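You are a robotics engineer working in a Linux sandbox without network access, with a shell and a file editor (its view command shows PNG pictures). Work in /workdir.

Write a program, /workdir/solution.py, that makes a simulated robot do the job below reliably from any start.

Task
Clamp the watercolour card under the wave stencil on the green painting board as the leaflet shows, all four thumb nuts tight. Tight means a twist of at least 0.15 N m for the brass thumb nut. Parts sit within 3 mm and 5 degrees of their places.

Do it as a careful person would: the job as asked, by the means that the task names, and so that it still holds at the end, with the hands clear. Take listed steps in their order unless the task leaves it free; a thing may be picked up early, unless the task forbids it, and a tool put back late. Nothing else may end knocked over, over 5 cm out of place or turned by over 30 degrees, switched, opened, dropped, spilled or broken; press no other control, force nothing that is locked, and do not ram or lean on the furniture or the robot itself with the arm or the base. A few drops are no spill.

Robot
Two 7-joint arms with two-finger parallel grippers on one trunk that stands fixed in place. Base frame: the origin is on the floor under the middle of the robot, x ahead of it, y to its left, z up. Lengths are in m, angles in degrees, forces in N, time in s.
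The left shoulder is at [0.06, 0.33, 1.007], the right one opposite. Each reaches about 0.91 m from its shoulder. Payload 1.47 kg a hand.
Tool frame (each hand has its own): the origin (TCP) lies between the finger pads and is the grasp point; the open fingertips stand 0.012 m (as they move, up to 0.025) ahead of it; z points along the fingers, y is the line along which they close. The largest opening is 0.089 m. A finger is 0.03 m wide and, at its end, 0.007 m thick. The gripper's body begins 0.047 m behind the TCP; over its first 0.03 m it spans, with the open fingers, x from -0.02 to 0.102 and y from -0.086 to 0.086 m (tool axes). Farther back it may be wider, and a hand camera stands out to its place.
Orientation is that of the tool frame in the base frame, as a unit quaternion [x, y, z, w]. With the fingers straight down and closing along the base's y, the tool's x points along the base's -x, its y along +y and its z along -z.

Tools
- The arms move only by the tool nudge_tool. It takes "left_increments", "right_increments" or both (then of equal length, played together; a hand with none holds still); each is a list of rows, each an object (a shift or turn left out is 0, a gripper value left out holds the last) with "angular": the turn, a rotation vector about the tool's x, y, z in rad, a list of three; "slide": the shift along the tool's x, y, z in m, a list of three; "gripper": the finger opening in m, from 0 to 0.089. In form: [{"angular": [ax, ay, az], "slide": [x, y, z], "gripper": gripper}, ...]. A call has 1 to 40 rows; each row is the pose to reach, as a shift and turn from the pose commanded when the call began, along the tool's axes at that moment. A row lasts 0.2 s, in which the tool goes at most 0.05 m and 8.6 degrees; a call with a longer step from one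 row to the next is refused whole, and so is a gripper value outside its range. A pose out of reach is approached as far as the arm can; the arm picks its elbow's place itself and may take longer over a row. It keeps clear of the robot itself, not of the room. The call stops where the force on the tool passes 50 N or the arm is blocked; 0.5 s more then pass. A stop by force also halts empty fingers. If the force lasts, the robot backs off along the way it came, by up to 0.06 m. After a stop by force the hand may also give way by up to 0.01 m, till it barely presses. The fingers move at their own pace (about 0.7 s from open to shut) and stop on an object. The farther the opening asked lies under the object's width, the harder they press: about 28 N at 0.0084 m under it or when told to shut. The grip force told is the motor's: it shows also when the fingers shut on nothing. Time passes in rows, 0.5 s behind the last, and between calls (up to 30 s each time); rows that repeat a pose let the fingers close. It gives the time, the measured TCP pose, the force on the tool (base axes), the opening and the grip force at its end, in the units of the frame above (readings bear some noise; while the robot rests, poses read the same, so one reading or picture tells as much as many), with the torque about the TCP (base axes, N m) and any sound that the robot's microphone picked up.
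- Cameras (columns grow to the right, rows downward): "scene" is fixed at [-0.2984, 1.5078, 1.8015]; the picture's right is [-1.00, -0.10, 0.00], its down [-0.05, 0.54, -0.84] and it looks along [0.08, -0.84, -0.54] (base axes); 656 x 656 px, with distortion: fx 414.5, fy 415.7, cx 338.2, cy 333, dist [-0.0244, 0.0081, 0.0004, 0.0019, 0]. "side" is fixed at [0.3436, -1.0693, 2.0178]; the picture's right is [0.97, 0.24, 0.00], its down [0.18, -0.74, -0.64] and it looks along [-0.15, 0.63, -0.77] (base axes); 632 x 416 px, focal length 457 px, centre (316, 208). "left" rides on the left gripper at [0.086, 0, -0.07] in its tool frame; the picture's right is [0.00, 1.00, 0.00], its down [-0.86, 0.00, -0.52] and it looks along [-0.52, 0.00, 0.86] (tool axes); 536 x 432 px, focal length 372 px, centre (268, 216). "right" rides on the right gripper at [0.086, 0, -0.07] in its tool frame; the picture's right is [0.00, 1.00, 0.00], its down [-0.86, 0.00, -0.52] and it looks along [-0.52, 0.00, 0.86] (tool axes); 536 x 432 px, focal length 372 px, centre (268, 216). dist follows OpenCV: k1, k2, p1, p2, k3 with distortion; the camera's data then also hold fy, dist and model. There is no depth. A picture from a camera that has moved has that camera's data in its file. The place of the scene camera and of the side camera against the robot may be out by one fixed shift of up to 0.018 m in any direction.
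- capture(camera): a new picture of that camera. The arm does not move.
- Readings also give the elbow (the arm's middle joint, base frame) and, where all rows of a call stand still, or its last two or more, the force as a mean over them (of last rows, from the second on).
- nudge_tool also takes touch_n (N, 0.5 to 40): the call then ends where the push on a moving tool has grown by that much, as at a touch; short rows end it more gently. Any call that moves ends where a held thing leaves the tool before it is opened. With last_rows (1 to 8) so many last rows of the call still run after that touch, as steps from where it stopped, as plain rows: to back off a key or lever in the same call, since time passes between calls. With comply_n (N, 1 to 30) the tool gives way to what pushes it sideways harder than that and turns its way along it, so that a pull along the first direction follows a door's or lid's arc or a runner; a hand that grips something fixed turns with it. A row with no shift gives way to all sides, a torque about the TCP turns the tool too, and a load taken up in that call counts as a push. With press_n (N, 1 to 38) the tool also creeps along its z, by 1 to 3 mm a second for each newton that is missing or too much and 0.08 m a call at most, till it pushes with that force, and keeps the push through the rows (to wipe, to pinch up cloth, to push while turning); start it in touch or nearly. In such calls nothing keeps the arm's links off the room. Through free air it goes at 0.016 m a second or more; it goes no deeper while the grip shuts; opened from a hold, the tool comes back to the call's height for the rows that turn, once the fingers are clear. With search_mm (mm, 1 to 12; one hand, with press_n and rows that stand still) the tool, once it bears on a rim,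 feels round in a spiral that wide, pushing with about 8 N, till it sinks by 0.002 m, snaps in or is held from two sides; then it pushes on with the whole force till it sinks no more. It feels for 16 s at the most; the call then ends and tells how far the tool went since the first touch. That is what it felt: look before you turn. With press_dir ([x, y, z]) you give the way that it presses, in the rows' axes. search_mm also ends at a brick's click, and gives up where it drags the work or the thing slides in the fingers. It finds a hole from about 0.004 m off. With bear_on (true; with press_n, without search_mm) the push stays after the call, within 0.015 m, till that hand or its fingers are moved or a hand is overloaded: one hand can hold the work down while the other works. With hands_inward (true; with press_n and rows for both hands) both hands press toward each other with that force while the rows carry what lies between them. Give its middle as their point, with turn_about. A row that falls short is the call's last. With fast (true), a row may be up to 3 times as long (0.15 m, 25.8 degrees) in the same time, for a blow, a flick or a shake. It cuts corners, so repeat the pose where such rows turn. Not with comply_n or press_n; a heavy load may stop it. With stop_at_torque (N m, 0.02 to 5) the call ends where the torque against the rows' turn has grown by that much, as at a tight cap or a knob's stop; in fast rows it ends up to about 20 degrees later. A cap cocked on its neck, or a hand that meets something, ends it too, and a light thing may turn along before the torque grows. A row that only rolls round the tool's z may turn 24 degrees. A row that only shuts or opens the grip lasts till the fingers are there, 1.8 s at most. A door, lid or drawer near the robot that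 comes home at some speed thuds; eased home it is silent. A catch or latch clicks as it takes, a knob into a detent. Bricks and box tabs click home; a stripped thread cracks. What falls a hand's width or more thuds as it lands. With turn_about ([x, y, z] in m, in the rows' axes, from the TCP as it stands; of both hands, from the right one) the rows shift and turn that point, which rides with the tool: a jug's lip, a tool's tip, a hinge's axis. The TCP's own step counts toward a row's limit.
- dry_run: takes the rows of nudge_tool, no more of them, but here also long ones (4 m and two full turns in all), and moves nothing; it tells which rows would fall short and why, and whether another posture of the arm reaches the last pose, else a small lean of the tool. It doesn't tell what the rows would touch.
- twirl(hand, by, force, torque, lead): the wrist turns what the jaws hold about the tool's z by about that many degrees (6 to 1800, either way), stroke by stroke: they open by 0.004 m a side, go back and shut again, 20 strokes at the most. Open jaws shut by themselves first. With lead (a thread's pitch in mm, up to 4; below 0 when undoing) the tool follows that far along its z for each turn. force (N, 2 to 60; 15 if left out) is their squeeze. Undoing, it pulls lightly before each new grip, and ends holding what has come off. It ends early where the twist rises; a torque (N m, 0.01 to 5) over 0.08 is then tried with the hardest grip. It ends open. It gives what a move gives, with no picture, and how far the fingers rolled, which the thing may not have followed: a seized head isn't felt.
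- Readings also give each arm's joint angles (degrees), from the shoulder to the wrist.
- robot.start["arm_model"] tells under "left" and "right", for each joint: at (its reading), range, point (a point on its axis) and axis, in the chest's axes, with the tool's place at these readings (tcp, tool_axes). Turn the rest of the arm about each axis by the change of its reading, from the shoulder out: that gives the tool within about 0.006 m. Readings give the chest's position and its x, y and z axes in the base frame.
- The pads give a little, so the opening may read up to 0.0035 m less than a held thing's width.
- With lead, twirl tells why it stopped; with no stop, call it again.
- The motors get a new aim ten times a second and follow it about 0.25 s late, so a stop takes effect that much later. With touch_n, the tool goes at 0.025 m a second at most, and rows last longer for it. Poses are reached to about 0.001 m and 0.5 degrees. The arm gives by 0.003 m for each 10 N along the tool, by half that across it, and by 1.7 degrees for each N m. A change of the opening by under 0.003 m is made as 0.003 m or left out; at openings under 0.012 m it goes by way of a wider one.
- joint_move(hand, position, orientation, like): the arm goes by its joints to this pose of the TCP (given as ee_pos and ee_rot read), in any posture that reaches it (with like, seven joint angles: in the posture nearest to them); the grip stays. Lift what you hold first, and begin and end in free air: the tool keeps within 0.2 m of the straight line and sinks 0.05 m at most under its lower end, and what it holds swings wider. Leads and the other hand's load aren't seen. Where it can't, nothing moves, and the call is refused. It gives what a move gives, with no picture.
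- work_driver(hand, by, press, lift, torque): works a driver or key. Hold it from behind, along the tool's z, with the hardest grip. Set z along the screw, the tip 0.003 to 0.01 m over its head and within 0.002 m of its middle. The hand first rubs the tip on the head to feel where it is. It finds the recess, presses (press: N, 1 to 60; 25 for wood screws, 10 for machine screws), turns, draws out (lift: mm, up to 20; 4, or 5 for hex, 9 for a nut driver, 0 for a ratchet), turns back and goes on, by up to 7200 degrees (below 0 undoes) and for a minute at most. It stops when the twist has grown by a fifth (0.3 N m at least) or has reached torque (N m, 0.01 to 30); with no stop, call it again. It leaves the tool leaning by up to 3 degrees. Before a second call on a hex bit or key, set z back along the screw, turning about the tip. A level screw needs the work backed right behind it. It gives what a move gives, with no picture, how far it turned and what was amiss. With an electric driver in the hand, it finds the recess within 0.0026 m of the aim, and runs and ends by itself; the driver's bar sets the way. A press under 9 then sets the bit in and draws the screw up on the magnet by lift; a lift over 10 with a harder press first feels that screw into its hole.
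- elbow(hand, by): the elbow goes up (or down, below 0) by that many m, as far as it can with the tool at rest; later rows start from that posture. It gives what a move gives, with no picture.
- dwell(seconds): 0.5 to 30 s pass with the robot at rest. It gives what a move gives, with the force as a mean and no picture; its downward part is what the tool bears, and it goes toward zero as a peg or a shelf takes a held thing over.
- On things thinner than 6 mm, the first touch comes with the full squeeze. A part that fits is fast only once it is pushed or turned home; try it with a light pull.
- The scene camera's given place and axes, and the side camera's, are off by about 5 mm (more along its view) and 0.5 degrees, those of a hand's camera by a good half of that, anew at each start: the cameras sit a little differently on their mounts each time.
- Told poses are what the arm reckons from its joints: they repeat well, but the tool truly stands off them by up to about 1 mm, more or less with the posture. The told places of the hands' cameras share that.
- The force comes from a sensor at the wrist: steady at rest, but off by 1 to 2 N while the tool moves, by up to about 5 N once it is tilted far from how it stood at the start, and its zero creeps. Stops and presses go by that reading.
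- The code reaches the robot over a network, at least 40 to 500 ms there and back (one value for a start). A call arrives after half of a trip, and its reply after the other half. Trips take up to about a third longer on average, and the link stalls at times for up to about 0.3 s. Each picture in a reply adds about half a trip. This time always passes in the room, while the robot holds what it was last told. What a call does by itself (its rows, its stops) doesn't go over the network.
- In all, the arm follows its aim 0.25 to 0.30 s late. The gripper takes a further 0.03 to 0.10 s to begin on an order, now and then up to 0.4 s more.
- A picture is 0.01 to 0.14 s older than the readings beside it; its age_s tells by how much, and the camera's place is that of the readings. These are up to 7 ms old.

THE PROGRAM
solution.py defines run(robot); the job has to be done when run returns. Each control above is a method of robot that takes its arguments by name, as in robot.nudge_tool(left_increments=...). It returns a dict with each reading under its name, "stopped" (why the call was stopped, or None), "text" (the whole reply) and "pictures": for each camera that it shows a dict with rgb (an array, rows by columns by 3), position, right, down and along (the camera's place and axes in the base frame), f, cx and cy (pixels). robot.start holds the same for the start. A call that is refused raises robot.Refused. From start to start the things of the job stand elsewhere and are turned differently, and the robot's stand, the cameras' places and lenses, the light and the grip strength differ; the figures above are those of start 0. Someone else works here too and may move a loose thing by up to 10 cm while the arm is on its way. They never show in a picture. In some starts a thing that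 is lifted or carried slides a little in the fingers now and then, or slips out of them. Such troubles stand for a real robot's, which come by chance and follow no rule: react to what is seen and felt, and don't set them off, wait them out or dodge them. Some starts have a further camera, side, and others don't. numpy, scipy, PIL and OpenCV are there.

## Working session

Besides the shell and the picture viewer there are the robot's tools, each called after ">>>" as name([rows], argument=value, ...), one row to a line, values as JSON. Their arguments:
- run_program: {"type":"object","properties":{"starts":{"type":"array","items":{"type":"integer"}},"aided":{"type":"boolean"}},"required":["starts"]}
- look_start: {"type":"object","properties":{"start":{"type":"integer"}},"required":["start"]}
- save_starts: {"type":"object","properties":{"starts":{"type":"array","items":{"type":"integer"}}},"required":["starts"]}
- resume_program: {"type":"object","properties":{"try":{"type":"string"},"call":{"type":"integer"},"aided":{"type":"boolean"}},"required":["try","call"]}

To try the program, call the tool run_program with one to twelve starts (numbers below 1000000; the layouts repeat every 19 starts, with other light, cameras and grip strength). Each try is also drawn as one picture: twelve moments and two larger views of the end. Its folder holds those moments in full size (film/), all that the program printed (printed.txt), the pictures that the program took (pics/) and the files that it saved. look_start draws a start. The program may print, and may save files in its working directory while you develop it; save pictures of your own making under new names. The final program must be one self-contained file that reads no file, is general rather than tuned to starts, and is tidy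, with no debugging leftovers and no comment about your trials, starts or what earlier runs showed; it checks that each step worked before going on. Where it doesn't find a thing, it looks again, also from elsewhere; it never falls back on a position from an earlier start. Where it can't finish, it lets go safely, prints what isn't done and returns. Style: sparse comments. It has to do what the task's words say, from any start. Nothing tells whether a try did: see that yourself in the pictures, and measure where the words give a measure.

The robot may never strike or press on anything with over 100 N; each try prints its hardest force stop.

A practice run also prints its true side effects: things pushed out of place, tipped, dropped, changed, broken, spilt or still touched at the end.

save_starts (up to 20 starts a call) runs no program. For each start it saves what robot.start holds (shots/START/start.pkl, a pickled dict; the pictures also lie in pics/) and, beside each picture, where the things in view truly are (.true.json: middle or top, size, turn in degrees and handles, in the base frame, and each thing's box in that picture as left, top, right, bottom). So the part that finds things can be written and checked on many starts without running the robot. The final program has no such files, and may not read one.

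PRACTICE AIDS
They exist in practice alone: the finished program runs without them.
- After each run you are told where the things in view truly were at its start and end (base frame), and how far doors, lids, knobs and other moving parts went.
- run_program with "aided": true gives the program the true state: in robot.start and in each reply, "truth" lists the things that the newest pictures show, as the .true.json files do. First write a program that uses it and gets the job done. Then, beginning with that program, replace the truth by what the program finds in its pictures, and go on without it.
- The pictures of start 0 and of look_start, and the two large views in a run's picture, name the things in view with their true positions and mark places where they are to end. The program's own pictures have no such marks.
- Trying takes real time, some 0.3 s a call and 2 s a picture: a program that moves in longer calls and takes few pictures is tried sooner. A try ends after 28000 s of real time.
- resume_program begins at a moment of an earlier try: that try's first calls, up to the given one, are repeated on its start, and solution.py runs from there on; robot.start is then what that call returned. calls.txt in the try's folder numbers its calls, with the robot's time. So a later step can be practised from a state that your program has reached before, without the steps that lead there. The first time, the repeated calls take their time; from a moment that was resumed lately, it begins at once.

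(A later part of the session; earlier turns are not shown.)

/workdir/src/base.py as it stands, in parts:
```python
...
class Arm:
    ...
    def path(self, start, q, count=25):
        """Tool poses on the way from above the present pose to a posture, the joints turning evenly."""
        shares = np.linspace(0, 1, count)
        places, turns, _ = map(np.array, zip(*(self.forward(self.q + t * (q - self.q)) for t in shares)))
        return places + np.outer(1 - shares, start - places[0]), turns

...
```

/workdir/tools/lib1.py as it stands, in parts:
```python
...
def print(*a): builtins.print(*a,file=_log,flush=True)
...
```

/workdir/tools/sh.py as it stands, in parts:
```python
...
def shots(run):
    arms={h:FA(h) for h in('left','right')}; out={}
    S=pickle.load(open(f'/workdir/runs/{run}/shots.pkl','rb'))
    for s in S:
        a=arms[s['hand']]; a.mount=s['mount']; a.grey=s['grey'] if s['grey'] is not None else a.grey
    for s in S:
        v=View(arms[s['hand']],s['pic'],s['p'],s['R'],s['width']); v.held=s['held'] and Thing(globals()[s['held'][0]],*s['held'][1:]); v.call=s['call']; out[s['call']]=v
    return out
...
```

```bash
cd /workdir; for s in 88 91 95 97; do echo == $s; grep -A1 RETEST runs/026_start$s/log.txt | grep twirl | cut -c1-260; done; for s in 88 89 90 91 92 93 94 95 96 97; do echo == $s; grep -h "DROPPED" runs/026_start$s/log.txt | cut -c1-150; done
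```

```text
== 88
   twirl {'hand': 'right', 'by': 360, 'torque': 0.16} {'fingers rolled': 17.0, 'strokes': 2, 'stopped': 'the twist at the wrist rose to the torque asked for', 'sound': None} [0.7014, -0.0313, 0.8046] [0.04, 0.05, 0.04]
   twirl {'hand': 'right', 'by': 360, 'torque': 0.16} {'fingers rolled': 21.0, 'strokes': 2, 'stopped': 'the twist at the wrist rose to the torque asked for', 'sound': None} [0.5986, -0.041, 0.8043] [0.04, 0.02, 0.04]
   twirl {'hand': 'left', 'by': 360, 'torque': 0.16} {'fingers rolled': 1.0, 'strokes': 2, 'stopped': 'the twist at the wrist rose to the torque asked for', 'sound': None} [0.6893, 0.1038, 0.804] [-0.05, -0.04, -0.02]
   twirl {'hand': 'left', 'by': 360, 'torque': 0.16} {'fingers rolled': 0.0, 'strokes': 2, 'stopped': 'the twist at the wrist rose to the torque asked for', 'sound': None} [0.5865, 0.093, 0.8042] [-0.07, -0.01, -0.02]
== 91
   twirl {'hand': 'right', 'by': 360, 'torque': 0.16} {'fingers rolled': 1.0, 'strokes': 2, 'stopped': 'the twist at the wrist rose to the torque asked for', 'sound': None} [0.6977, -0.0386, 0.8044] [-0.12, -0.04, -0.01]
   twirl {'hand': 'right', 'by': 360, 'torque': 0.16} {'fingers rolled': 1.0, 'strokes': 2, 'stopped': 'the twist at the wrist rose to the torque asked for', 'sound': None} [0.5948, -0.0495, 0.8044] [0.0, 0.03, -0.01]
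   twirl {'hand': 'left', 'by': 360, 'torque': 0.16} {'fingers rolled': 2.0, 'strokes': 2, 'stopped': 'the twist at the wrist rose to the torque asked for', 'sound': None} [0.6837, 0.0958, 0.8043] [-0.06, -0.07, -0.02]
   twirl {'hand': 'left', 'by': 360, 'torque': 0.16} {'fingers rolled': 1.0, 'strokes': 2, 'stopped': 'the twist at the wrist rose to the torque asked for', 'sound': None} [0.5799, 0.0861, 0.8041] [-0.07, -0.04, -0.01]
== 95
   twirl {'hand': 'right', 'by': 360, 'torque': 0.16} {'fingers rolled': 17.0, 'strokes': 2, 'stopped': 'the twist at the wrist rose to the torque asked for', 'sound': None} [0.6981, -0.0354, 0.8047] [-0.14, -0.07, 0.01]
   twirl {'hand': 'right', 'by': 360, 'torque': 0.16} {'fingers rolled': 28.0, 'strokes': 2, 'stopped': 'the twist at the wrist rose to the torque asked for', 'sound': None} [0.5948, -0.0341, 0.8037] [-0.13, -0.11, -0.01]
   twirl {'hand': 'left', 'by': 360, 'torque': 0.16} {'fingers rolled': 0.0, 'strokes': 2, 'stopped': 'the twist at the wrist rose to the torque asked for', 'sound': None} [0.7003, 0.1013, 0.8041] [-0.08, 0.16, -0.01]
   twirl {'hand': 'left', 'by': 360, 'torque': 0.16} {'fingers rolled': 1.0, 'strokes': 2, 'stopped': 'the twist at the wrist rose to the torque asked for', 'sound': None} [0.596, 0.1027, 0.8035] [-0.15, 0.14, -0.02]
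== 97
   twirl {'hand': 'right', 'by': 360, 'torque': 0.16} {'fingers rolled': 17.0, 'strokes': 2, 'stopped': 'the twist at the wrist rose to the torque asked for', 'sound': None} [0.628, -0.0474, 0.8036] [-0.07, 0.04, 0.01]
   twirl {'hand': 'right', 'by': 360, 'torque': 0.16} {'fingers rolled': 1.0, 'strokes': 2, 'stopped': 'the twist at the wrist rose to the torque asked for', 'sound': None} [0.547, -0.1119, 0.8048] [-0.05, 0.05, 0.01]
   twirl {'hand': 'left', 'by': 360, 'torque': 0.16} {'fingers rolled': 0.0, 'strokes': 2, 'stopped': 'the twist at the wrist rose to the torque asked for', 'sound': None} [0.5433, 0.059, 0.8043] [-0.08, 0.06, -0.01]
   twirl {'hand': 'right', 'by': 360, 'torque': 0.16} {'fingers rolled': 10.0, 'strokes': 2, 'stopped': 'the twist at the wrist rose to the torque asked for', 'sound': None} [0.4607, -0.0053, 0.8041] [-0.06, 0.07, 0.02]
== 88
DROPPED <STENCIL [ 0.  0. 18.] y0.0 t0.0 s0.00> u 0.53 left [638.7 138.6 831.3] R(y62 t1) F[ 0.  -0.1  0.1] w20.7 J3 18 J7 -93   call 111
DROPPED <NUT [-68. -52.  30.] y0.0 t0.0 s0.00> u 0.19 right [ 600.3 -272.3  831.3] R(y-59 t2) F[-0.6  0.1  0.7] w30.4 J3 -7 J7 -115   call 230
DROPPED <NUT [-68.  52.  30.] y0.0 t0.0 s0.00> u 0.46 right [ 622.  -124.3  824.8] R(y-21 t0) F[-0.4 -0.1  0.8] w30.8 J3 13 J7 -133   call 311
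DROPPED <NUT [ 68. -52.  30.] y0.0 t0.0 s0.00> u 0.85 left [680.8  95.8 826. ] R(y-56 t0) F[-0.3  0.2  0.1] w30.8 J3 -16 J7 138   call 409
== 89
DROPPED <STENCIL [ 0.  0. 18.] y0.0 t0.0 s0.00> u 0.71 left [547.6  43.9 829. ] R(y-169 t1) F[ 0.4  0.4 -0.3] w20.8 J3 16 J7 47   call 118
DROPPED <NUT [-68. -52.  30.] y0.0 t0.0 s0.00> u 0.14 right [ 583.9 -316.   820.6] R(y-71 t0) F[-0.1  0.3  0. ] w30.4 J3 7 J7 -104   call 247
DROPPED <NUT [-68.  52.  30.] y0.0 t0.0 s0.00> u 0.90 right [507.1 -91.5 824.2] R(y2 t0) F[0.3 0.1 0.1] w30.7 J3 36 J7 -141   call 327
DROPPED <NUT [ 68. -52.  30.] y0.0 t0.0 s0.00> u 0.31 right [ 686.9 -151.5  843.4] R(y-108 t0) F[ 0.5 -0.1 -0.2] w30.4 J3 -3 J7 -57   call 410
== 90
DROPPED <STENCIL [ 0.  0. 18.] y0.0 t0.0 s0.00> u 0.49 left [641.3 158.3 833.5] R(y59 t2) F[ 0.2 -0.2  0. ] w20.7 J3 20 J7 -97   call 109
DROPPED <NUT [-68. -52.  30.] y0.0 t0.0 s0.00> u 0.28 right [ 659.5 -241.1  831.6] R(y-120 t0) F[-0.2 -0.1 -0.6] w31.2 J3 11 J7 -47   call 256
DROPPED <NUT [-68.  52.  30.] y0.0 t0.0 s0.00> u 0.78 right [596.2 -39.5 823.2] R(y-4 t0) F[-0.3  0.2 -0.1] w30.9 J3 10 J7 -142   call 337
== 91
DROPPED <STENCIL [ 0.  0. 18.] y0.0 t0.0 s0.00> u 0.58 left [648.5 117.5 831.2] R(y62 t1) F[0.  0.  0.2] w20.9 J3 16 J7 -92   call 112
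DROPPED <BAR [-68.   0.  20.] y0.0 t0.0 s0.00> u 0.86 right [635.8 -53.1 827. ] R(y-5 t10) F[-0.2  0.7 -0.2] w23.3 J3 18 J7 -135   call 198
DROPPED <NUT [ 68. -52.  30.] y0.0 t0.0 s0.00> u 0.75 left [668.   76.1 826. ] R(y-73 t0) F[-0.2  0.4 -0.1] w30.0 J3 -16 J7 122   call 462
== 92
DROPPED <STENCIL [ 0.  0. 18.] y0.0 t0.0 s0.00> u 0.39 left [575.4 156.3 828.3] R(y89 t1) F[0.  0.1 0.1] w20.9 J3 16 J7 -66   call 113
DROPPED <BAR [-68.   0.  20.] y0.0 t0.0 s0.00> u 0.40 right [592.8 -86.9 825.4] R(y137 t0) F[-0.1  0.5 -0.1] w23.0 J3 -6 J7 65   call 187
DROPPED <NUT [-68.  52.  30.] y0.0 t0.0 s0.00> u 0.62 right [499.6 -31.2 851.5] R(y7 t1) F[0.1 1.1 0.2] w31.0 J3 18 J7 -148   call 311
== 93
DROPPED <STENCIL [ 0.  0. 18.] y0.0 t0.0 s0.00> u 0.48 left [646.5 205.3 831.8] R(y64 t1) F[-0.1  0.4  0. ] w20.9 J3 18 J7 -97   call 110
DROPPED <BAR [68.  0. 20.] y0.0 t0.0 s0.00> u 0.08 left [637.3 -26.2 847. ] R(y-177 t0) F[ 0.2 -0.5  0.6] w23.2 J3 10 J7 38   call 263
DROPPED <NUT [-68.  52.  30.] y0.0 t0.0 s0.00> u 0.36 right [586.3 -80.1 828. ] R(y-102 t0) F[ 0.3  0.2 -0.1] w30.4 J3 17 J7 -46   call 365
DROPPED <NUT [ 68. -52.  30.] y0.0 t0.0 s0.00> u 0.94 left [685.6 176.3 824.6] R(y-38 t0) F[ 0.3 -0.6  0.6] w30.4 J3 -26 J7 144   call 465
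== 94
== 95
DROPPED <NUT [-68. -52.  30.] y0.0 t0.0 s0.00> u 0.44 right [ 683.2 -193.8  831.5] R(y-26 t1) F[-0.3  0.6  0.5] w30.4 J3 12 J7 -137   call 187
== 96
DROPPED <NUT [-68. -52.  30.] y0.0 t0.0 s0.00> u 0.79 right [ 555.5 -161.4  823.5] R(y-13 t0) F[ 0.8  0.2 -0.3] w30.8 J3 21 J7 -142   call 238
DROPPED <NUT [-68.  52.  30.] y0.0 t0.0 s0.00> u 0.26 right [ 737.4 -218.9  824.9] R(y-36 t0) F[0.4 0.4 0.4] w30.1 J3 12 J7 -130   call 320
DROPPED <NUT [ 68. -52.  30.] y0.0 t0.0 s0.00> u 0.51 right [ 660.4 -186.9  828.2] R(y-18 t2) F[1.5 0.4 0.7] w30.8 J3 23 J7 -141   call 421
== 97
DROPPED <STENCIL [ 0.  0. 18.] y0.0 t0.0 s0.00> u 0.63 left [567.1  48.9 830. ] R(y-152 t0) F[-0.7  0.4  0. ] w20.9 J3 6 J7 58   call 135
DROPPED <NUT [-68. -52.  30.] y0.0 t0.0 s0.00> u 0.73 right [ 617.8 -102.4  828.8] R(y-7 t1) F[ 0.2 -0.4 -0.1] w29.9 J3 14 J7 -145   call 254
DROPPED <NUT [68. 52. 30.] y0.0 t0.0 s0.00> u 0.83 right [479.5 -28.4 823.3] R(y10 t0) F[ 0.3 -0.1 -0.3] w29.9 J3 17 J7 -149   call 411
```

```bash
cd /workdir; cat tools/sh.py tools/ed.py; ls runs/026_start89; ls runs/026_start89/film; tail -30 runs/026_start89/calls.txt | cut -c1-160
```

```text
import sys,pickle; sys.path.insert(0,'/workdir/tools')
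from off import *
def shots(run):
    arms={h:FA(h) for h in('left','right')}; out={}
    S=pickle.load(open(f'/workdir/runs/{run}/shots.pkl','rb'))
    for s in S:
        a=arms[s['hand']]; a.mount=s['mount']; a.grey=s['grey'] if s['grey'] is not None else a.grey
    for s in S:
        v=View(arms[s['hand']],s['pic'],s['p'],s['R'],s['width']); v.held=s['held'] and Thing(globals()[s['held'][0]],*s['held'][1:]); v.call=s['call']; out[s['call']]=v
    return out
def T(shape,p,yaw=0): return Thing(shape,np.array(p)/1e3,turn(UP,yaw))
def r(x): return f"<{(x.p*1e3).round(1)} y{x.yaw:.1f} t{x.tilt:.1f} s{x.score:.2f}>" if x else 'None'
def crop(v,things,p,half=70,sc=3):
    u=v.project(np.array(p)).round().astype(int); im=draw(v,things,sc); im=cv2.copyMakeBorder(im,*[half*sc]*4,cv2.BORDER_CONSTANT)
    u=np.clip(u,0,[535,431])*sc; return im[u[1]:u[1]+2*half*sc,u[0]:u[0]+2*half*sc]
class FR: pass
def state(run,call):
    S=pickle.load(open(f'/workdir/runs/{run}/states.pkl','rb')); S=S[max(k for k in S if k<=call)]
    n=int(run.split('start')[1])%19; rb=FR(); rb.start=dict(pickle.load(open(f'/workdir/shots/{n}/start.pkl','rb')),**S['model']); j=Job(rb); sc=j.scene
    U=lambda t:t and Thing(globals()[t[0]],*t[1:])
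    sc.board=U(S['board']); sc.fixtures={t.shape:t for t in map(U,S['fix'])}; sc.loose=list(map(U,S['loose'])); sc.fitted=[SEATS[i] for i in S['fitted']]
    for a,(m,g,h) in zip(j.arms,S['arms']): a.mount,a.grey,a.held=m,g,U(h)
    return j
import re
def sub(f,a,b):
    f=f'/workdir/src/{f}.py'; s=open(f).read(); assert s.count(a)==1,(f,a,s.count(a)); open(f,'w').write(s.replace(a,b))
def put(f,name,text,after=None):
    """replace (or insert after `after`) a def"""
    f=f'/workdir/src/{f}.py'; s=open(f).read(); text=text.strip('\n')+'\n'
    m=re.search(r'^( *)def %s\(.*?\n(?=\n*(?:\1\S|\S)|\n*\Z)'%(after or name),s,re.S|re.M) if 0 else None
    L=s.split('\n'); i=[k for k,l in enumerate(L) if re.match(r' *def %s\('%(after or name),l)]; assert len(i)==1,(name,i); i=i[0]
    ind=len(L[i])-len(L[i].lstrip()); j=i+1
    while j<len(L) and (not L[j].strip() or len(L[j])-len(L[j].lstrip())>ind): j+=1
    while not L[j-1].strip(): j-=1
    new=text.rstrip('\n').split('\n') if text.strip() else []
    gap=['']*(1 if ind else 2)
    L=L[:j]+gap+new+L[j:] if after else (L[:i]+new+L[j:] if new else L[:i-len(gap)]+L[j:])
    open(f,'w').write('\n'.join(L))
calls.txt
film
film.png
log.txt
pics
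printed.txt
shots.pkl
solution.py
states.pkl
00_0s.png
01_33s.png
02_67s.png
03_106s.png
04_172s.png
05_217s.png
06_317s.png
07_406s.png
08_577s.png
09_872s.png
10_1037s.png
11_1202s.png
432 1133.2 s nudge_tool
433 1134.2 s nudge_tool
434 1134.3 s capture
435 1135.4 s elbow
436 1137.5 s nudge_tool
437 1138.5 s nudge_tool
438 1138.6 s capture
439 1140.5 s nudge_tool
440 1141.6 s nudge_tool
441 1141.7 s capture
442 1143.8 s nudge_tool
443 1144.9 s nudge_tool
444 1145.0 s capture
445 1169.2 s nudge_tool
446 1170.3 s nudge_tool
447 1171.6 s elbow
448 1175.7 s nudge_tool
449 1176.7 s nudge_tool
450 1178.2 s nudge_tool
451 1178.3 s capture
452 1183.8 s nudge_tool
453 1187.5 s nudge_tool
454 1189.0 s nudge_tool
455 1190.6 s nudge_tool
456 1190.8 s capture
457 1194.0 s nudge_tool
458 1195.3 s nudge_tool
459 1196.6 s nudge_tool
460 1200.8 s nudge_tool
461 1201.9 s nudge_tool
```

```bash
cd /workdir; grep -n "twirl\|RETEST" runs/026_start95/log.txt | cut -c1-250; grep -c truth runs/026_start95/log.txt; tail -12 runs/026_start95/log.txt | cut -c1-200; cat runs/026_start95/printed.txt
```

```text
349:   twirl {'hand': 'right', 'by': 1800, 'lead': 1.0, 'torque': 0.22} {'fingers rolled': 930.0, 'strokes': 6, 'stopped': None, 'sound': None} [0.6981, -0.0348, 0.8045] [-0.09, 0.05, 0.01]
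352:   twirl {'hand': 'right', 'by': 1800, 'lead': 1.0, 'torque': 0.22} {'fingers rolled': 890.0, 'strokes': 6, 'stopped': None, 'sound': None} [0.6986, -0.0345, 0.8022] [-0.11, -0.04, 0.01]
355:   twirl {'hand': 'right', 'by': 1800, 'lead': np.float64(0.7900000000000074), 'torque': 0.22} {'fingers rolled': 61.0, 'strokes': 2, 'stopped': 'the twist at the wrist rose to the torque asked for', 'sound': None} [0.6981, -0.0347, 0.8027] [-0.1
479:   twirl {'hand': 'right', 'by': 1800, 'lead': 1.0, 'torque': 0.22} {'fingers rolled': 940.0, 'strokes': 6, 'stopped': None, 'sound': None} [0.594, -0.0339, 0.8042] [-0.08, -0.05, 0.02]
482:   twirl {'hand': 'right', 'by': 1800, 'lead': 1.0, 'torque': 0.22} {'fingers rolled': 900.0, 'strokes': 6, 'stopped': None, 'sound': None} [0.5955, -0.0343, 0.8021] [-0.08, -0.08, 0.02]
489:   twirl {'hand': 'right', 'by': 1800, 'lead': np.float64(0.7700000000000096), 'torque': 0.22} {'fingers rolled': 61.0, 'strokes': 2, 'stopped': 'the twist at the wrist rose to the torque asked for', 'sound': None} [0.5943, -0.0348, 0.8016] [-0.1
576:   twirl {'hand': 'left', 'by': 1800, 'lead': 1.0, 'torque': 0.22} {'fingers rolled': 930.0, 'strokes': 6, 'stopped': None, 'sound': None} [0.7008, 0.1001, 0.8041] [-0.19, 0.17, 0.0]
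579:   twirl {'hand': 'left', 'by': 1800, 'lead': 1.0, 'torque': 0.22} {'fingers rolled': 900.0, 'strokes': 6, 'stopped': None, 'sound': None} [0.7006, 0.1003, 0.8018] [-0.14, 0.09, 0.0]
582:   twirl {'hand': 'left', 'by': 1800, 'lead': np.float64(0.709999999999994), 'torque': 0.22} {'fingers rolled': 61.0, 'strokes': 2, 'stopped': 'the twist at the wrist rose to the torque asked for', 'sound': None} [0.7009, 0.1004, 0.8018] [-0.08, 
670:   twirl {'hand': 'right', 'by': 1800, 'lead': 1.0, 'torque': 0.22} {'fingers rolled': 930.0, 'strokes': 6, 'stopped': None, 'sound': None} [0.5971, 0.1017, 0.8038] [-0.12, -0.09, 0.0]
673:   twirl {'hand': 'right', 'by': 1800, 'lead': 1.0, 'torque': 0.22} {'fingers rolled': 900.0, 'strokes': 6, 'stopped': None, 'sound': None} [0.5968, 0.1024, 0.802] [-0.12, -0.08, 0.0]
676:   twirl {'hand': 'right', 'by': 1800, 'lead': np.float64(0.7500000000000118), 'torque': 0.22} {'fingers rolled': 61.0, 'strokes': 2, 'stopped': 'the twist at the wrist rose to the torque asked for', 'sound': None} [0.5966, 0.1022, 0.8015] [-0.1,
691:RETEST
692:   twirl {'hand': 'right', 'by': 360, 'torque': 0.16} {'fingers rolled': 17.0, 'strokes': 2, 'stopped': 'the twist at the wrist rose to the torque asked for', 'sound': None} [0.6981, -0.0354, 0.8047] [-0.14, -0.07, 0.01]
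701:RETEST
702:   twirl {'hand': 'right', 'by': 360, 'torque': 0.16} {'fingers rolled': 28.0, 'strokes': 2, 'stopped': 'the twist at the wrist rose to the torque asked for', 'sound': None} [0.5948, -0.0341, 0.8037] [-0.13, -0.11, -0.01]
716:RETEST
717:   twirl {'hand': 'left', 'by': 360, 'torque': 0.16} {'fingers rolled': 0.0, 'strokes': 2, 'stopped': 'the twist at the wrist rose to the torque asked for', 'sound': None} [0.7003, 0.1013, 0.8041] [-0.08, 0.16, -0.01]
726:RETEST
727:   twirl {'hand': 'left', 'by': 360, 'torque': 0.16} {'fingers rolled': 1.0, 'strokes': 2, 'stopped': 'the twist at the wrist rose to the torque asked for', 'sound': None} [0.596, 0.1027, 0.8035] [-0.15, 0.14, -0.02]
119
1675#479 = rows ['touch_n'] left [596.2 102.2 803.7] R(y-48 t0) F[1.  0.7 0.5] w38.0 J3 -11 J7 150  
RETEST
   twirl {'hand': 'left', 'by': 360, 'torque': 0.16} {'fingers rolled': 1.0, 'strokes': 2, 'stopped': 'the twist at the wrist rose to the torque asked for', 'sound': None} [0.596, 0.1027, 0.8035] [-0.
      card 480 1685.9 [0.648, 0.034, 0.757] -91.0 0 tcp [0.596, 0.1027, 0.8035] 0.038 0.0 dist 97.9
      truth wave stencil [0.647, 0.032, 0.769] -91.0 0
      card 481 1687.2 [0.648, 0.034, 0.757] -91.0 0 tcp [0.596, 0.1027, 0.8035] 0.038 0.1 dist 97.9
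      card 482 1688.8 [0.648, 0.034, 0.757] -91.0 0 tcp [0.5958, 0.1033, 0.8537] 0.038 0.1 dist 129.9
1689#482 > finish ()
      card 483 1690.1 [0.648, 0.034, 0.757] -91.0 0 tcp [0.5958, 0.1033, 0.8534] 0.038 0.0 dist 129.7
      card 484 1695.0 [0.648, 0.034, 0.757] -91.0 0 tcp [0.3987, 0.4986, 1.0797] 0.038 0.1 dist 618.2
      card 485 1696.4 [0.648, 0.034, 0.757] -91.0 0 tcp [0.3993, 0.4998, 1.0801] 0.038 0.1 dist 619.0
end 1696.4 cpu 135.60321949
```

```bash
cd /workdir; tools/lg 026_start89 1020 | tail -50
```

```text
1070#397 = refit_board <BOARD [532.8 -6.3 740. ] y104.4 t0.0 s0.73>
1070#397 = check_seated <NUT [498.9 -85. 770. ] y104.3 t0.0 s0.63>
1070#397 > fit_part (<NUT [ 68. -52. 30.] y0.0 t0.0 s0.00>)
1070#397 > pick_up (<NUT [ 714.4 -300.2 740. ] y0.0 t0.0 s0.73> <NUT [ 68. -52. 30.] y0.0 t0.0 s0.00>)
1083#401 = refit_part <NUT [ 714.5 -300.1 740. ] y-0.0 t0.0 s0.66> 0.66
1089#403 = rows [touch_n] right [ 718.3 -299.8 767.7] R(y180 t0) F[ 0.7 -0.2 -0.3] w42.2 J3 -16 J7 -5 
1091#404 = note_hold True <NUT [-3.8 -0. 27.8] y90.0 t179.7 s0.66> w25.1
1093#406 = refit_held <NUT [-3.1 -0.4 27.9] y90.0 t177.9 s0.63> pitch -2.1
1099#409 ! line_up Unfinished line 1706
DROPPED <NUT [ 68. -52. 30.] y0.0 t0.0 s0.00> u 0.31 right [ 686.9 -151.5 843.4] R(y-108 t0) F[ 0.5 -0.1 -0.2] w30.4 J3 -3 J7 -57 call 410
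1101#410 ! fit_part Lost line 1712
1101#410 > survey ()
1145#444 = take_stock <LEAFLET [810.4 98. 740. ] y-97.5 t63.0 s0.00>
 <REST [600.8 225.2 740. ] y-90.0 t0.0 s0.48>
 <PLATE [ 600.2 -264. 740. ] y90.0 t0.0 s0.81>
 <NUT [ 526.9 -118.9 740. ] y0.0 t0.0 s0.68>
 <NUT [ 740.1 -196.6 754. ] y0.0 t180.0 s0.52>
 <BOARD [532.4 -6.4 740. ] y104.4 t0.0 s0.70>
 <STENCIL [532.4 -6.4 758. ] y104.4 t0.0 s0.00>
 <BAR [549.2 -72.3 760. ] y104.4 t0.0 s0.00>
 <BAR [515.5 59.5 760. ] y104.4 t0.0 s0.00>
 <NUT [599.6 -59.4 770. ] y104.4 t0.0 s0.00>
 <NUT [498.9 -85.2 770. ] y104.4 t0.0 s0.00>
1145#444 > fit_part (<NUT [ 68. -52. 30.] y0.0 t0.0 s0.00>)
1145#444 > pick_up (<NUT [ 740.1 -196.6 754. ] y0.0 t180.0 s0.52> <NUT [ 68. -52. 30.] y0.0 t0.0 s0.00>)
1178#451 = refit_part <NUT [ 740.1 -196.6 754. ] y0.0 t180.0 s0.53> 0.58
1188#453 = rows [touch_n] right [ 739.4 -196.5 767.2] R(y90 t0) F[ 1. -0.2 0.1] w42.9 J3 -5 J7 99 
1189#454 = note_hold True <NUT [ 0. 0. 13.3] y90.0 t0.1 s0.53> w26.1
1191#456 = refit_held <NUT [-0.3 0. 13.5] y90.0 t3.9 s0.57> pitch -3.9
1191#456 = line_up None right [ 740.3 -196.9 817.1] R(y90 t0) F[ 0.5 -0.2 -0.6] w26.1 J3 -5 J7 99 
1191#456 > set_down (right <NUT [ 68. -52. 30.] y0.0 t0.0 s0.00>)
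1191#456 ! set_down Unfinished there is no room to lay a part down line 1262
1191#456 ! fit_part Unfinished there is no room to lay a part down line 1262
1191#456 > finish ()
1194#457 = rows [touch_n] right [ 740.5 -197. 767.2] R(y90 t0) F[ 0.7 -0.2 -0.2] w26.1 J3 -5 J7 99 r7 TOUCH
end 1201.9 cpu 200.2991
```

```bash
cd /workdir; ls tools; cat tools/res* 2>/dev/null | head -30; grep -h "twirl" runs/022_start*/log.txt | sed "s/.*'fingers rolled': \([0-9.]*\), 'strokes': \([0-9]*\), 'stopped': \(.\{8\}\).*/\1\/\2 \3/" | tr '\n' ';' | sed "s/ None, 's;/ /g; s/ 'the twi;/T\n/g" | sort | uniq -c | sort -rn | head -50
```

```text
cal1.py
ds.py
ed.py
geo.py
layouts.py
lg
lib0.py
lib1.py
mont.py
off.py
resume
sh.py
sm
summ.py
t1.py
t10.py
t11.py
t12.py
t13.py
t14.py
t15.py
t16.py
t2.py
t3.py
t4.py
t5.py
t6.py
t7.py
t8.py
t9.py
#!/usr/bin/env python3
# resume run call : append the saved state to solution.py
import sys,pickle,base64
S=pickle.load(open(f'/workdir/runs/{sys.argv[1]}/states.pkl','rb'))
if len(sys.argv)<3: print(list(S)); sys.exit()
open('/workdir/solution.py','a').write("import base64\n_STATE=_pk.loads(base64.b64decode(%r))\n"%base64.b64encode(pickle.dumps(S[int(sys.argv[2])])))
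      3 950.0/6 900.0/6 31.0/2T
      3 950.0/6 900.0/6 21.0/2T
      3 930.0/6 900.0/6 68.0/2T
      2 950.0/6 900.0/6 51.0/2T
      2 940.0/6 900.0/6 30.0/2T
      2 940.0/6 900.0/6 21.0/2T
      2 930.0/6 900.0/6 61.0/2T
      2 930.0/6 900.0/6 40.0/2T
      2 1110.0/7 772.0/7T
      1 950.0/6 900.0/6 57.0/2T
      1 950.0/6 900.0/6 47.0/2T
      1 950.0/6 900.0/6 30.0/2T
      1 950.0/6 409.0/9 522.0/6T
      1 940.0/6 953.0/8T
      1 940.0/6 900.0/6 58.0/2T
      1 940.0/6 900.0/6 47.0/2T
      1 940.0/6 900.0/6 41.0/2T
      1 940.0/6 900.0/6 37.0/2T
      1 940.0/6 900.0/6 31.0/2T
      1 940.0/6 890.0/6 67.0/2T
      1 940.0/6 890.0/6 63.0/3T
      1 940.0/6 890.0/6 62.0/3T
      1 940.0/6 890.0/6 62.0/2T
      1 940.0/6 890.0/6 51.0/2T
      1 930.0/6 900.0/6 85.0/3T
      1 930.0/6 900.0/6 63.0/3T
      1 930.0/6 900.0/6 41.0/2T
      1 930.0/6 900.0/6 153.0/3T
      1 930.0/6 890.0/6 85.0/3T
      1 930.0/6 890.0/6 62.0/3T
      1 930.0/6 890.0/6 180.0/4T
      1 920.0/6 910.0/6 62.0/2T
      1 920.0/6 910.0/6 40.0/2T
      1 920.0/6 900.0/6 84.0/3T
      1 920.0/6 900.0/6 41.0/2T
      1 1110.0/7 746.0/7T
```

```bash
cd /workdir; sed -n 676,693p runs/026_start95/log.txt | cut -c1-170; tools/lg 026_start96 1000 | tail -40
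```

```text
   twirl {'hand': 'right', 'by': 1800, 'lead': np.float64(0.7500000000000118), 'torque': 0.22} {'fingers rolled': 61.0, 'strokes': 2, 'stopped': 'the twist at the wrist r
      card 442 1567.3 [0.648, 0.034, 0.757] -91.0 0 tcp [0.4009, 0.4997, 1.0803] 0.0889 0.1 dist 618.4
      card 443 1568.7 [0.648, 0.034, 0.757] -91.0 0 tcp [0.4009, 0.4997, 1.0803] 0.0889 0.1 dist 618.4
      card 444 1570.6 [0.648, 0.034, 0.757] -91.0 0 tcp [0.4009, 0.4997, 1.0803] 0.0889 0.0 dist 618.4
      card 445 1572.3 [0.648, 0.034, 0.757] -91.0 0 tcp [0.4009, 0.4997, 1.0803] 0.0889 0.1 dist 618.4
      card 446 1576.7 [0.648, 0.034, 0.757] -91.0 0 tcp [0.4009, 0.4997, 1.0803] 0.0889 0.0 dist 618.4
      card 447 1578.1 [0.648, 0.034, 0.757] -91.0 0 tcp [0.4009, 0.4997, 1.0803] 0.0889 0.0 dist 618.4
1578#448   = refit_board <BOARD [647.1  33.5 740. ] y89.4 t0.0 s0.78>
1578#448  = check_seated <NUT [595.9 102.1 770.2] y89.3 t0.0 s0.62>
      card 449 1580.6 [0.648, 0.034, 0.757] -91.0 0 tcp [0.4009, 0.4997, 1.0803] 0.0889 0.0 dist 618.4
      card 450 1582.2 [0.648, 0.034, 0.757] -91.0 0 tcp [0.4009, 0.4998, 1.0803] 0.0889 0.0 dist 618.5
      card 451 1584.8 [0.648, 0.034, 0.757] -91.0 0 tcp [0.4009, 0.4998, 1.0803] 0.0889 0.0 dist 618.5
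      card 452 1586.1 [0.648, 0.034, 0.757] -91.0 0 tcp [0.4008, 0.4998, 1.0803] 0.0889 0.0 dist 618.5
      card 453 1589.0 [0.648, 0.034, 0.757] -91.0 0 tcp [0.4009, 0.4997, 1.0803] 0.0889 0.0 dist 618.4
1589#453 = rows ['touch_n'] right [698.  -35.2 804.5] R(y-1 t0) F[-0.4  0.2  0.7] w40.0 J3 13 J7 -150  
RETEST
   twirl {'hand': 'right', 'by': 360, 'torque': 0.16} {'fingers rolled': 17.0, 'strokes': 2, 'stopped': 'the twist at the wrist rose to the torque asked for', 'sound': No
      card 454 1601.8 [0.648, 0.034, 0.757] -91.0 0 tcp [0.4009, 0.4997, 1.0803] 0.0889 0.2 dist 618.4
1120#415 = rows [touch_n] right [ 566.4 -265.7 776.3] R(y-30 t0) F[1.2 0.3 0.8] w42.8 J3 19 J7 -133 
1122#416 = note_hold True <NUT [ 0.5 -0. 28.3] y90.0 t179.9 s0.66> w25.9
1124#418 = refit_held <NUT [ 0.6 -0.3 28.2] y90.0 t179.4 s0.55> pitch -0.6
1128#420 ! line_up Unfinished line 1706
DROPPED <NUT [ 68. -52. 30.] y0.0 t0.0 s0.00> u 0.51 right [ 660.4 -186.9 828.2] R(y-18 t2) F[1.5 0.4 0.7] w30.8 J3 23 J7 -141 call 421
1130#421 ! fit_part Lost line 1712
1130#421 > survey ()
1178#456 = take_stock <LEAFLET [791.4 -6. 740. ] y-90.0 t63.0 s0.00>
 <REST [616.4 166.8 740. ] y-88.2 t0.0 s0.52>
 <PLATE [ 621.5 -318.6 740. ] y91.9 t0.0 s0.78>
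 <NUT [ 689.7 -219.3 742.1] y-0.0 t26.3 s0.53>
 <BOARD [619.4 -66.7 740. ] y9.5 t0.0 s0.79>
 <STENCIL [619.4 -66.7 758. ] y9.5 t0.0 s0.00>
 <BAR [552.3 -77.9 760. ] y9.5 t0.0 s0.00>
 <BAR [686.5 -55.5 760. ] y9.5 t0.0 s0.00>
 <NUT [ 560.9 -129.2 770. ] y9.5 t0.0 s0.00>
 <NUT [543.8 -26.6 770. ] y9.5 t0.0 s0.00>
1178#456 > fit_part (<NUT [ 68. -52. 30.] y0.0 t0.0 s0.00>)
1178#456 > pick_up (<NUT [ 689.7 -219.3 742.1] y-0.0 t26.3 s0.53> <NUT [ 68. -52. 30.] y0.0 t0.0 s0.00>)
1211#464 = refit_part <NUT [ 689.9 -219.5 742.2] y0.2 t26.8 s0.55> 0.59
1220#466 = rows [touch_n] right [ 690. -207.2 774.2] R(y101 t27) F[1.3 0.4 1. ] w42.8 J3 -14 J7 107 
1221#467 = note_hold True <NUT [-3.6 -0. 34.2] y90.0 t179.9 s0.55> w24.8
1223#469 = refit_held <NUT [-2.5 0.1 34.1] y90.0 t177.6 s0.41> pitch 2.4
1237#475 = refit_held <NUT [-2.5 0.1 34.1] y90.0 t177.6 s0.41> pitch 2.4
1237#475 = refit_board <BOARD [619.6 -65.9 740. ] y9.4 t0.0 s0.60>
1240#477 = line_up ([ 692.7 -106. 804.1] R(y-6 t0)) right [ 692.4 -105.8 815.4] R(y-6 t0) F[1.3 0.5 0.1] w24.8 J3 38 J7 -139 
1240#477 > start_thread (right <NUT [ 68. -52. 30.] y0.0 t0.0 s0.00> [ 692.7 -106. 804.1] R(y-6 t0) 0)
1243#478 = rows [touch_n] right [ 692. -105.9 808.3] R(y-6 t0) F[0.9 0.7 0.8] w24.8 J3 38 J7 -139 r10 TOUCH
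1251#479 = rows [press_n, press_dir, turn_about] right [ 693.6 -109.3 801. ] R(y58 t0) F[ 0. -2.2 2.7] w24.8 J3 -16 J7 134 
1253#480 = rows [touch_n] right [ 693.2 -109.1 803.4] R(y58 t0) F[ 0.8 -1.1 0.8] w24.8 J3 -17 J7 134 r6 TOUCH
1256#483 > tighten (right <NUT [ 68. -52. 30.] y0.0 t0.0 s0.00>)
 twirl right lead: 1.0, torque: 0.22} {1110.0, 7, None} [0.6943, -0.1068, 0.806] [-0.1, 0.21, 0.02]
 twirl right lead: 1.0, torque: 0.22} {900.0, 6, None} [0.6945, -0.1075, 0.8061] [-0.05, 0.19, 0.03]
 twirl right lead: 1.0, torque: 0.22} {720.0, 5, the grip shut on nothing} [0.6967, -0.1071, 0.8082] [-0.11, 0.17, 0.02]
 twirl right lead: 1.0, torque: 0.22} {0.0, 0, the jaws are shut, and hold nothing} [0.6967, -0.1071, 0.8082] [-0.08, 0.16, 0.02]
 twirl right lead: 1.0, torque: 0.22} {0.0, 0, the jaws are shut, and hold nothing} [0.6967, -0.1071, 0.8082] [-0.11, 0.17, 0.03]
1450#488 ! tighten Unfinished a thumb nut does not tighten line 1481
1450#488 ! fit_part Unfinished a thumb nut does not tighten line 1481
1450#488 > finish ()
end 1455.8 cpu 176.3066
```

```bash
cd /workdir; tools/lg 026_start94 250 560 | cut -c1-140 | head -70
```

```text
266#124 = refit_board <BOARD [647.8 -20.7 740. ] y86.4 t0.0 s0.85>
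266#124 = see_card <CARD [647.7 -21.2 756.3] y86.4 t0.2 s0.89>
266#124 > fit_part (<STENCIL [ 0. 0. 18.] y0.0 t0.0 s0.00>)
266#124 > pick_up (<STENCIL [568.9 229. 756.7] y78.3 t0.1 s0.80> <STENCIL [ 0. 0. 18.] y0.0 t0.0 s0.00>)
279#131 = refit_part <STENCIL [568. 229.4 756.1] y78.2 t0.1 s0.86> 0.86
287#133 = rows [touch_n] left [567.9 229.1 785.7] R(y-177 t0) F[0. 0.1 0.4] w34.1 J3 7 J7 17 
288#134 = note_hold True <STENCIL [ 0. -0. 29.7] y-75.1 t179.9 s0.86> w16.0
290#136 = refit_held <STENCIL [-0.1 -1.2 29.8] y-75.2 t179.5 s0.65> pitch 0.1
294#139 = refit_held <STENCIL [ 0.3 -1.1 29.9] y-75.3 t179.6 s0.68> pitch 0.1
296#141 = line_up ([647.6 -21.6 787.9] R(y-169 t0)) left [647.6 -21.7 811.6] R(y-169 t0) F[-0.2 0. -0.5] w16.0 J3 7 J7 45 
296#141 > lower_over_studs (left <STENCIL [ 0. 0. 18.] y0.0 t0.0 s0.00> [647.6 -21.6 787.9] R(y-169 t0) 0)
302#142 = rows [touch_n] left [647.6 -22.1 788. ] R(y-169 t0) F[-0.1 -0.3 0.9] w16.0 J3 7 J7 45 r27 TOUCH
310#148 = refit_board <BOARD [646.9 -20.7 740. ] y86.3 t0.0 s0.82>
310#148 = check_seated <STENCIL [648. -20.6 757.7] y86.4 t0.0 s0.67>
310#148 > fit_part (<BAR [-68. 0. 20.] y0.0 t0.0 s0.00>)
310#148 > pick_up (<BAR [ 513.3 -325. 748. ] y94.3 t0.0 s0.75> <BAR [-68. 0. 20.] y0.0 t0.0 s0.00>)
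324#155 = refit_part <BAR [ 513.2 -324.9 748. ] y94.4 t0.0 s0.75> 0.75
334#157 = rows [touch_n] right [ 513.1 -325. 775.8] R(y-176 t0) F[ 0.1 -0.3 0.4] w36.0 J3 -10 J7 -7 
336#158 = note_hold True <BAR [ 0.1 -0. 27.9] y-90.0 t179.9 s0.75> w17.9
337#160 = refit_held <BAR [ 0.6 -0.5 28.1] y-90.3 t179.8 s0.69> pitch -0.2
341#163 = refit_held <BAR [ 0.5 -0.4 28.1] y-90.4 t179.9 s0.63> pitch 0.1
341#163 = refit_board <BOARD [647.4 -21. 740. ] y86.5 t0.0 s0.59>
343#165 = line_up ([642.6 -89.3 788.1] R(y176 t0)) right [642.5 -89.5 809.4] R(y176 t0) F[ 0. -0.3 -0.2] w17.9 J3 -4 J7 24 
343#165 > lower_over_studs (right <BAR [-68. 0. 20.] y0.0 t0.0 s0.00> [642.6 -89.3 788.1] R(y176 t0) 0)
349#166 = rows [touch_n] right [642.8 -88.8 788.1] R(y176 t0) F[-0.1 -0.3 0.2] w17.9 J3 -4 J7 24 r25 TOUCH
359#172 = refit_board <BOARD [648. -21.2 740. ] y86.4 t0.0 s0.82>
359#172 = check_seated <BAR [642.7 -88.2 760.5] y86.3 t0.0 s0.67>
359#172 > fit_part (<BAR [68. 0. 20.] y0.0 t0.0 s0.00>)
359#172 > pick_up (<BAR [ 553.4 -149.4 740. ] y90.1 t0.0 s0.76> <BAR [68. 0. 20.] y0.0 t0.0 s0.00>)
366#177 = refit_part <BAR [ 552.9 -149.4 740. ] y90.1 t0.0 s0.81> 0.81
376#179 = rows [touch_n] right [ 553.7 -149.8 767.5] R(y-0 t0) F[ 0. -0.3 0.5] w30.0 J3 27 J7 -145 
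378#180 = note_hold False None w0.0
401#192 ! refit_part Lost line 1200
401#192 ! pick_up Lost line 1200
401#192 ! fit_part Lost line 1200
401#192 > survey ()
449#229 = take_stock <LEAFLET [855.4 26. 740. ] y-85.0 t63.0 s0.00>
 <REST [596.7 223.5 740. ] y-101.7 t0.0 s0.48>
 <PLATE [ 595.7 -267.1 740. ] y90.0 t0.0 s0.75>
 <BAR [ 649.5 -140.1 740. ] y91.5 t0.0 s0.71>
 <NUT [ 756.8 -365.4 740. ] y0.0 t0.0 s0.72>
 <NUT [ 502.9 -195.1 748. ] y0.0 t0.0 s0.69>
 <NUT [ 594.1 -212.9 748. ] y0.0 t0.0 s0.63>
 <NUT [ 629. -359.4 743.8] y6.7 t39.0 s0.45>
 <BOARD [647.4 -20.9 740. ] y86.4 t0.0 s0.85>
 <STENCIL [647.4 -20.9 758. ] y86.4 t0.0 s0.00>
 <BAR [643.1 -88.8 760. ] y86.4 t0.0 s0.00>
449#229 > fit_part (<BAR [68. 0. 20.] y0.0 t0.0 s0.00>)
449#229 > pick_up (<BAR [ 649.5 -140.1 740. ] y91.5 t0.0 s0.71> <BAR [68. 0. 20.] y0.0 t0.0 s0.00>)
493#237 = refit_part <BAR [ 650.2 -140.4 740. ] y91.5 t0.0 s0.84> 0.84
503#239 = rows [touch_n] right [ 629.5 -140.9 776. ] R(y-178 t10) F[ 0.1 -0.6 1.1] w26.0 J3 -4 J7 20 r14 TOUCH
515#246 = refit_part <BAR [ 649.5 -140.5 740. ] y91.6 t0.0 s0.76> 0.76
522#248 = rows [touch_n] right [ 629.5 -140.8 775.9] R(y1 t10) F[ 0.4 -0.6 1.2] w25.6 J3 26 J7 -140 r14 TOUCH
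527#253 = refit_part <BAR [ 649.5 -140.6 740. ] y91.6 t0.0 s0.74> 0.74
533#255 = rows [touch_n] right [ 629.2 -141.3 775.8] R(y2 t10) F[ 0.2 -0.2 0.8] w26.0 J3 26 J7 -140 r14 TOUCH
555#267 = refit_part <BAR [ 648.4 -140.2 740. ] y91.5 t0.0 s0.81> 0.81
```

```bash
cd /workdir; for s in 90 92 93; do echo == $s; SKIP='^xxx' tools/lg 026_start$s | grep -v "card " | tail -42 | grep "NUT\|nut\|!" | cut -c1-130 | tail -14; done; cat tools/t14.py | head -30
```

```text
== 90
1250#479 > fit_part (<NUT [ 68. -52. 30.] y0.0 t0.0 s0.00>)
1250#479 ! fit_part Lost line 1512
 <NUT [697.1 -37.8 770. ] y83.6 t0.0 s0.00>
 <NUT [593.7 -26.2 770. ] y83.6 t0.0 s0.00>
1324#519 > fit_part (<NUT [ 68. -52. 30.] y0.0 t0.0 s0.00>)
1324#519 ! fit_part Lost line 1512
 <NUT [ 672.7 -270.9 752. ] y6.3 t32.4 s0.53>
 <NUT [697.2 -37. 770. ] y83.6 t0.0 s0.00>
 <NUT [593.9 -25.5 770. ] y83.6 t0.0 s0.00>
1397#556 > fit_part (<NUT [ 68. -52. 30.] y0.0 t0.0 s0.00>)
1397#556 > pick_up (<NUT [ 672.7 -270.9 752. ] y6.3 t32.4 s0.53> None)
1429#564 ! refit_part Lost line 1200
1429#564 ! pick_up Lost line 1200
1429#564 ! fit_part Lost line 1200
== 92
 <NUT [ 494.7 -176.1 740. ] y0.0 t0.0 s0.61>
 <NUT [475.2 -28.7 770. ] y4.7 t0.0 s0.00>
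855#345 > fit_part (<NUT [-68. 52. 30.] y0.0 t0.0 s0.00>)
855#345 > pick_up (<NUT [ 494.7 -176.1 740. ] y0.0 t0.0 s0.61> <NUT [-68. 52. 30.] y0.0 t0.0 s0.00>)
888#353 = refit_part <NUT [ 487.2 -176.1 741.4] y-0.0 t33.8 s0.55> 0.46
899#358 = refit_part <NUT [ 493.8 -176. 740. ] y0.0 t0.0 s0.56> 0.56
906#363 = refit_part <NUT [ 494.2 -176. 754. ] y0.0 t180.0 s0.56> 0.61
906#363 > pick_up (<NUT [ 494.2 -176. 754. ] y0.0 t180.0 s0.56>)
912#366 = refit_part <NUT [ 494.1 -175.9 754. ] y0.0 t180.0 s0.58> 0.60
921#369 = note_hold True <NUT [ 0.6 0. 12.9] y90.0 t0.0 s0.58> w24.8
923#371 = refit_held <NUT [ 0.8 -0. 12.7] y90.0 t2.0 s0.53> pitch -2.0
923#371 > set_down (right <NUT [-68. 52. 30.] y0.0 t0.0 s0.00>)
923#371 ! set_down Unfinished there is no room to lay a part down line 1262
923#371 ! fit_part Unfinished there is no room to lay a part down line 1262
== 93
1319#544 > start_thread (left <NUT [ 68. -52. 30.] y0.0 t0.0 s0.00> [684.8 175.7 800. ] R(y-39 t0) 0)
1346#553 = refit_held <NUT [-6. -0. 31.7] y90.0 t152.2 s0.36> pitch 27.8
1346#553 > set_down (left <NUT [ 68. -52. 30.] y0.0 t0.0 s0.00>)
1361#561 > pick_up (<NUT [591. 97.9 760. ] y95.5 t0.0 s0.50> <NUT [ 68. -52. 30.] y0.0 t0.0 s0.00>)
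1366#566 = refit_part <NUT [591.4 97.8 774. ] y0.0 t180.0 s0.54> 0.54
1378#572 = refit_part <NUT [591.4 97.6 774. ] y0.0 t180.0 s0.51> 0.45
1386#575 = note_hold True <NUT [-0.6 0. 13.1] y90.0 t0.3 s0.51> w25.2
1388#577 = refit_held <NUT [-1.3 -1.2 13.4] y90.0 t3.4 s0.50> pitch -3.4
1388#577 > set_down (left <NUT [ 68. -52. 30.] y0.0 t0.0 s0.00>)
1388#577 ! set_down Unfinished there is no room to lay a part down line 1262
1388#577 ! fit_part Unfinished there is no room to lay a part down line 1262
import sys; sys.path.insert(0,'/workdir/tools')
from t13 import *
for run in sys.argv[1:]:
    V=shots(run); n=int(run.split('start')[1]); j=state(run,90); sc=j.scene; sc.loose=[]; sc.fitted=[]
    views=list(V.values())[:9]; nuts=[t for t in truth(n) if 'nut' in t['name']]
    t0=time.time(); F=sc.find(NUT,views,WORK_AREA,6) ; 
    print(run,len(F),' '.join('%.0fmm/s%.2f'%(1e3*min(np.linalg.norm(t.middle-x['centre']) for x in nuts),t.score) for t in F),'%.0fs'%(time.time()-t0),flush=True)
```

```bash
cd /workdir; grep "truth.*bar" runs/026_start94/log.txt | tail -8; tools/lg 026_start94 555 900 | cut -c1-140 | grep -v "^ <" | head -24; cat > /tmp/a.py <<'E'
import sys; sys.path.insert(0,'/workdir/tools')
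from sh import *
V=shots('026_start94'); print([k for k in V if 225<k<270])
ims=[cv2.resize(V[k].rgb.clip(0,255).astype(np.uint8),None,fx=1.2,fy=1.2) for k in (237,246)]
cv2.imwrite('/workdir/view/a.png',np.hstack(ims)[...,::-1])
E
python3 /tmp/a.py
```

```text
      truth clamp bar [0.512, -0.325, 0.803] 94.0 0
      truth clamp bar [0.64, -0.088, 0.802] 87.0 0
      truth clamp bar [0.641, -0.09, 0.801] 86.0 1
      truth clamp bar [0.642, -0.09, 0.787] 86.0 0
      truth clamp bar [0.641, -0.09, 0.786] 86.0 0
      truth clamp bar [0.642, -0.089, 0.765] 86.0 0
      truth clamp bar [0.649, -0.141, 0.745] 91.0 0
555#267 = refit_part <BAR [ 648.4 -140.2 740. ] y91.5 t0.0 s0.81> 0.81
570#274 = refit_part <BAR [ 650.2 -140.4 740. ] y91.5 t0.0 s0.85> 0.85
577#276 = rows [touch_n] right [ 630. -140.2 776. ] R(y-179 t10) F[ 0.2 -0.8 0.9] w25.6 J3 9 J7 29 r15 TOUCH
580#278 ! pick_up Lost line 1233
580#278 ! fit_part Lost line 1233
580#278 > survey ()
619#310 = take_stock <LEAFLET [855.7 24. 740. ] y-85.0 t63.0 s0.00>
619#310 > fit_part (<BAR [68. 0. 20.] y0.0 t0.0 s0.00>)
619#310 > pick_up (<BAR [ 649.7 -140.3 740. ] y91.5 t0.0 s0.72> <BAR [68. 0. 20.] y0.0 t0.0 s0.00>)
663#318 = refit_part <BAR [ 650.1 -140.4 740. ] y91.5 t0.0 s0.86> 0.86
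673#320 = rows [touch_n] right [ 629.8 -141.1 775.9] R(y-179 t10) F[ 0.3 -0.4 1.2] w25.6 J3 2 J7 24 r14 TOUCH
685#327 = refit_part <BAR [ 649.5 -140.9 740. ] y91.6 t0.0 s0.76> 0.76
691#329 = rows [touch_n] right [ 629.6 -141.5 775.9] R(y2 t10) F[ 0.4 -0.5 1.2] w25.2 J3 31 J7 -138 r14 TOUCH
696#334 = refit_part <BAR [ 649.2 -140.6 740. ] y91.6 t0.0 s0.74> 0.74
703#336 = rows [touch_n] right [ 630.2 -141.3 775.8] R(y2 t10) F[ 0.3 -0.7 1.3] w26.0 J3 31 J7 -138 r14 TOUCH
724#348 = refit_part <BAR [ 648.3 -140.1 740. ] y91.5 t0.0 s0.83> 0.83
740#355 = refit_part <BAR [ 650.1 -140.3 740. ] y91.5 t0.0 s0.85> 0.85
748#357 = rows [touch_n] right [ 630.1 -140.3 775.9] R(y-179 t10) F[ 0.5 -0.5 1.2] w25.6 J3 13 J7 32 r15 TOUCH
750#359 ! pick_up Lost line 1233
750#359 ! fit_part Lost line 1233
750#359 > survey ()
792#393 = take_stock <LEAFLET [855.8 20. 740. ] y-85.0 t63.0 s0.00>
792#393 > fit_part (<BAR [68. 0. 20.] y0.0 t0.0 s0.00>)
792#393 > pick_up (<BAR [ 649.8 -140.3 740. ] y91.6 t0.0 s0.70> <BAR [68. 0. 20.] y0.0 t0.0 s0.00>)
[226, 229, 237, 246, 253, 267]
```

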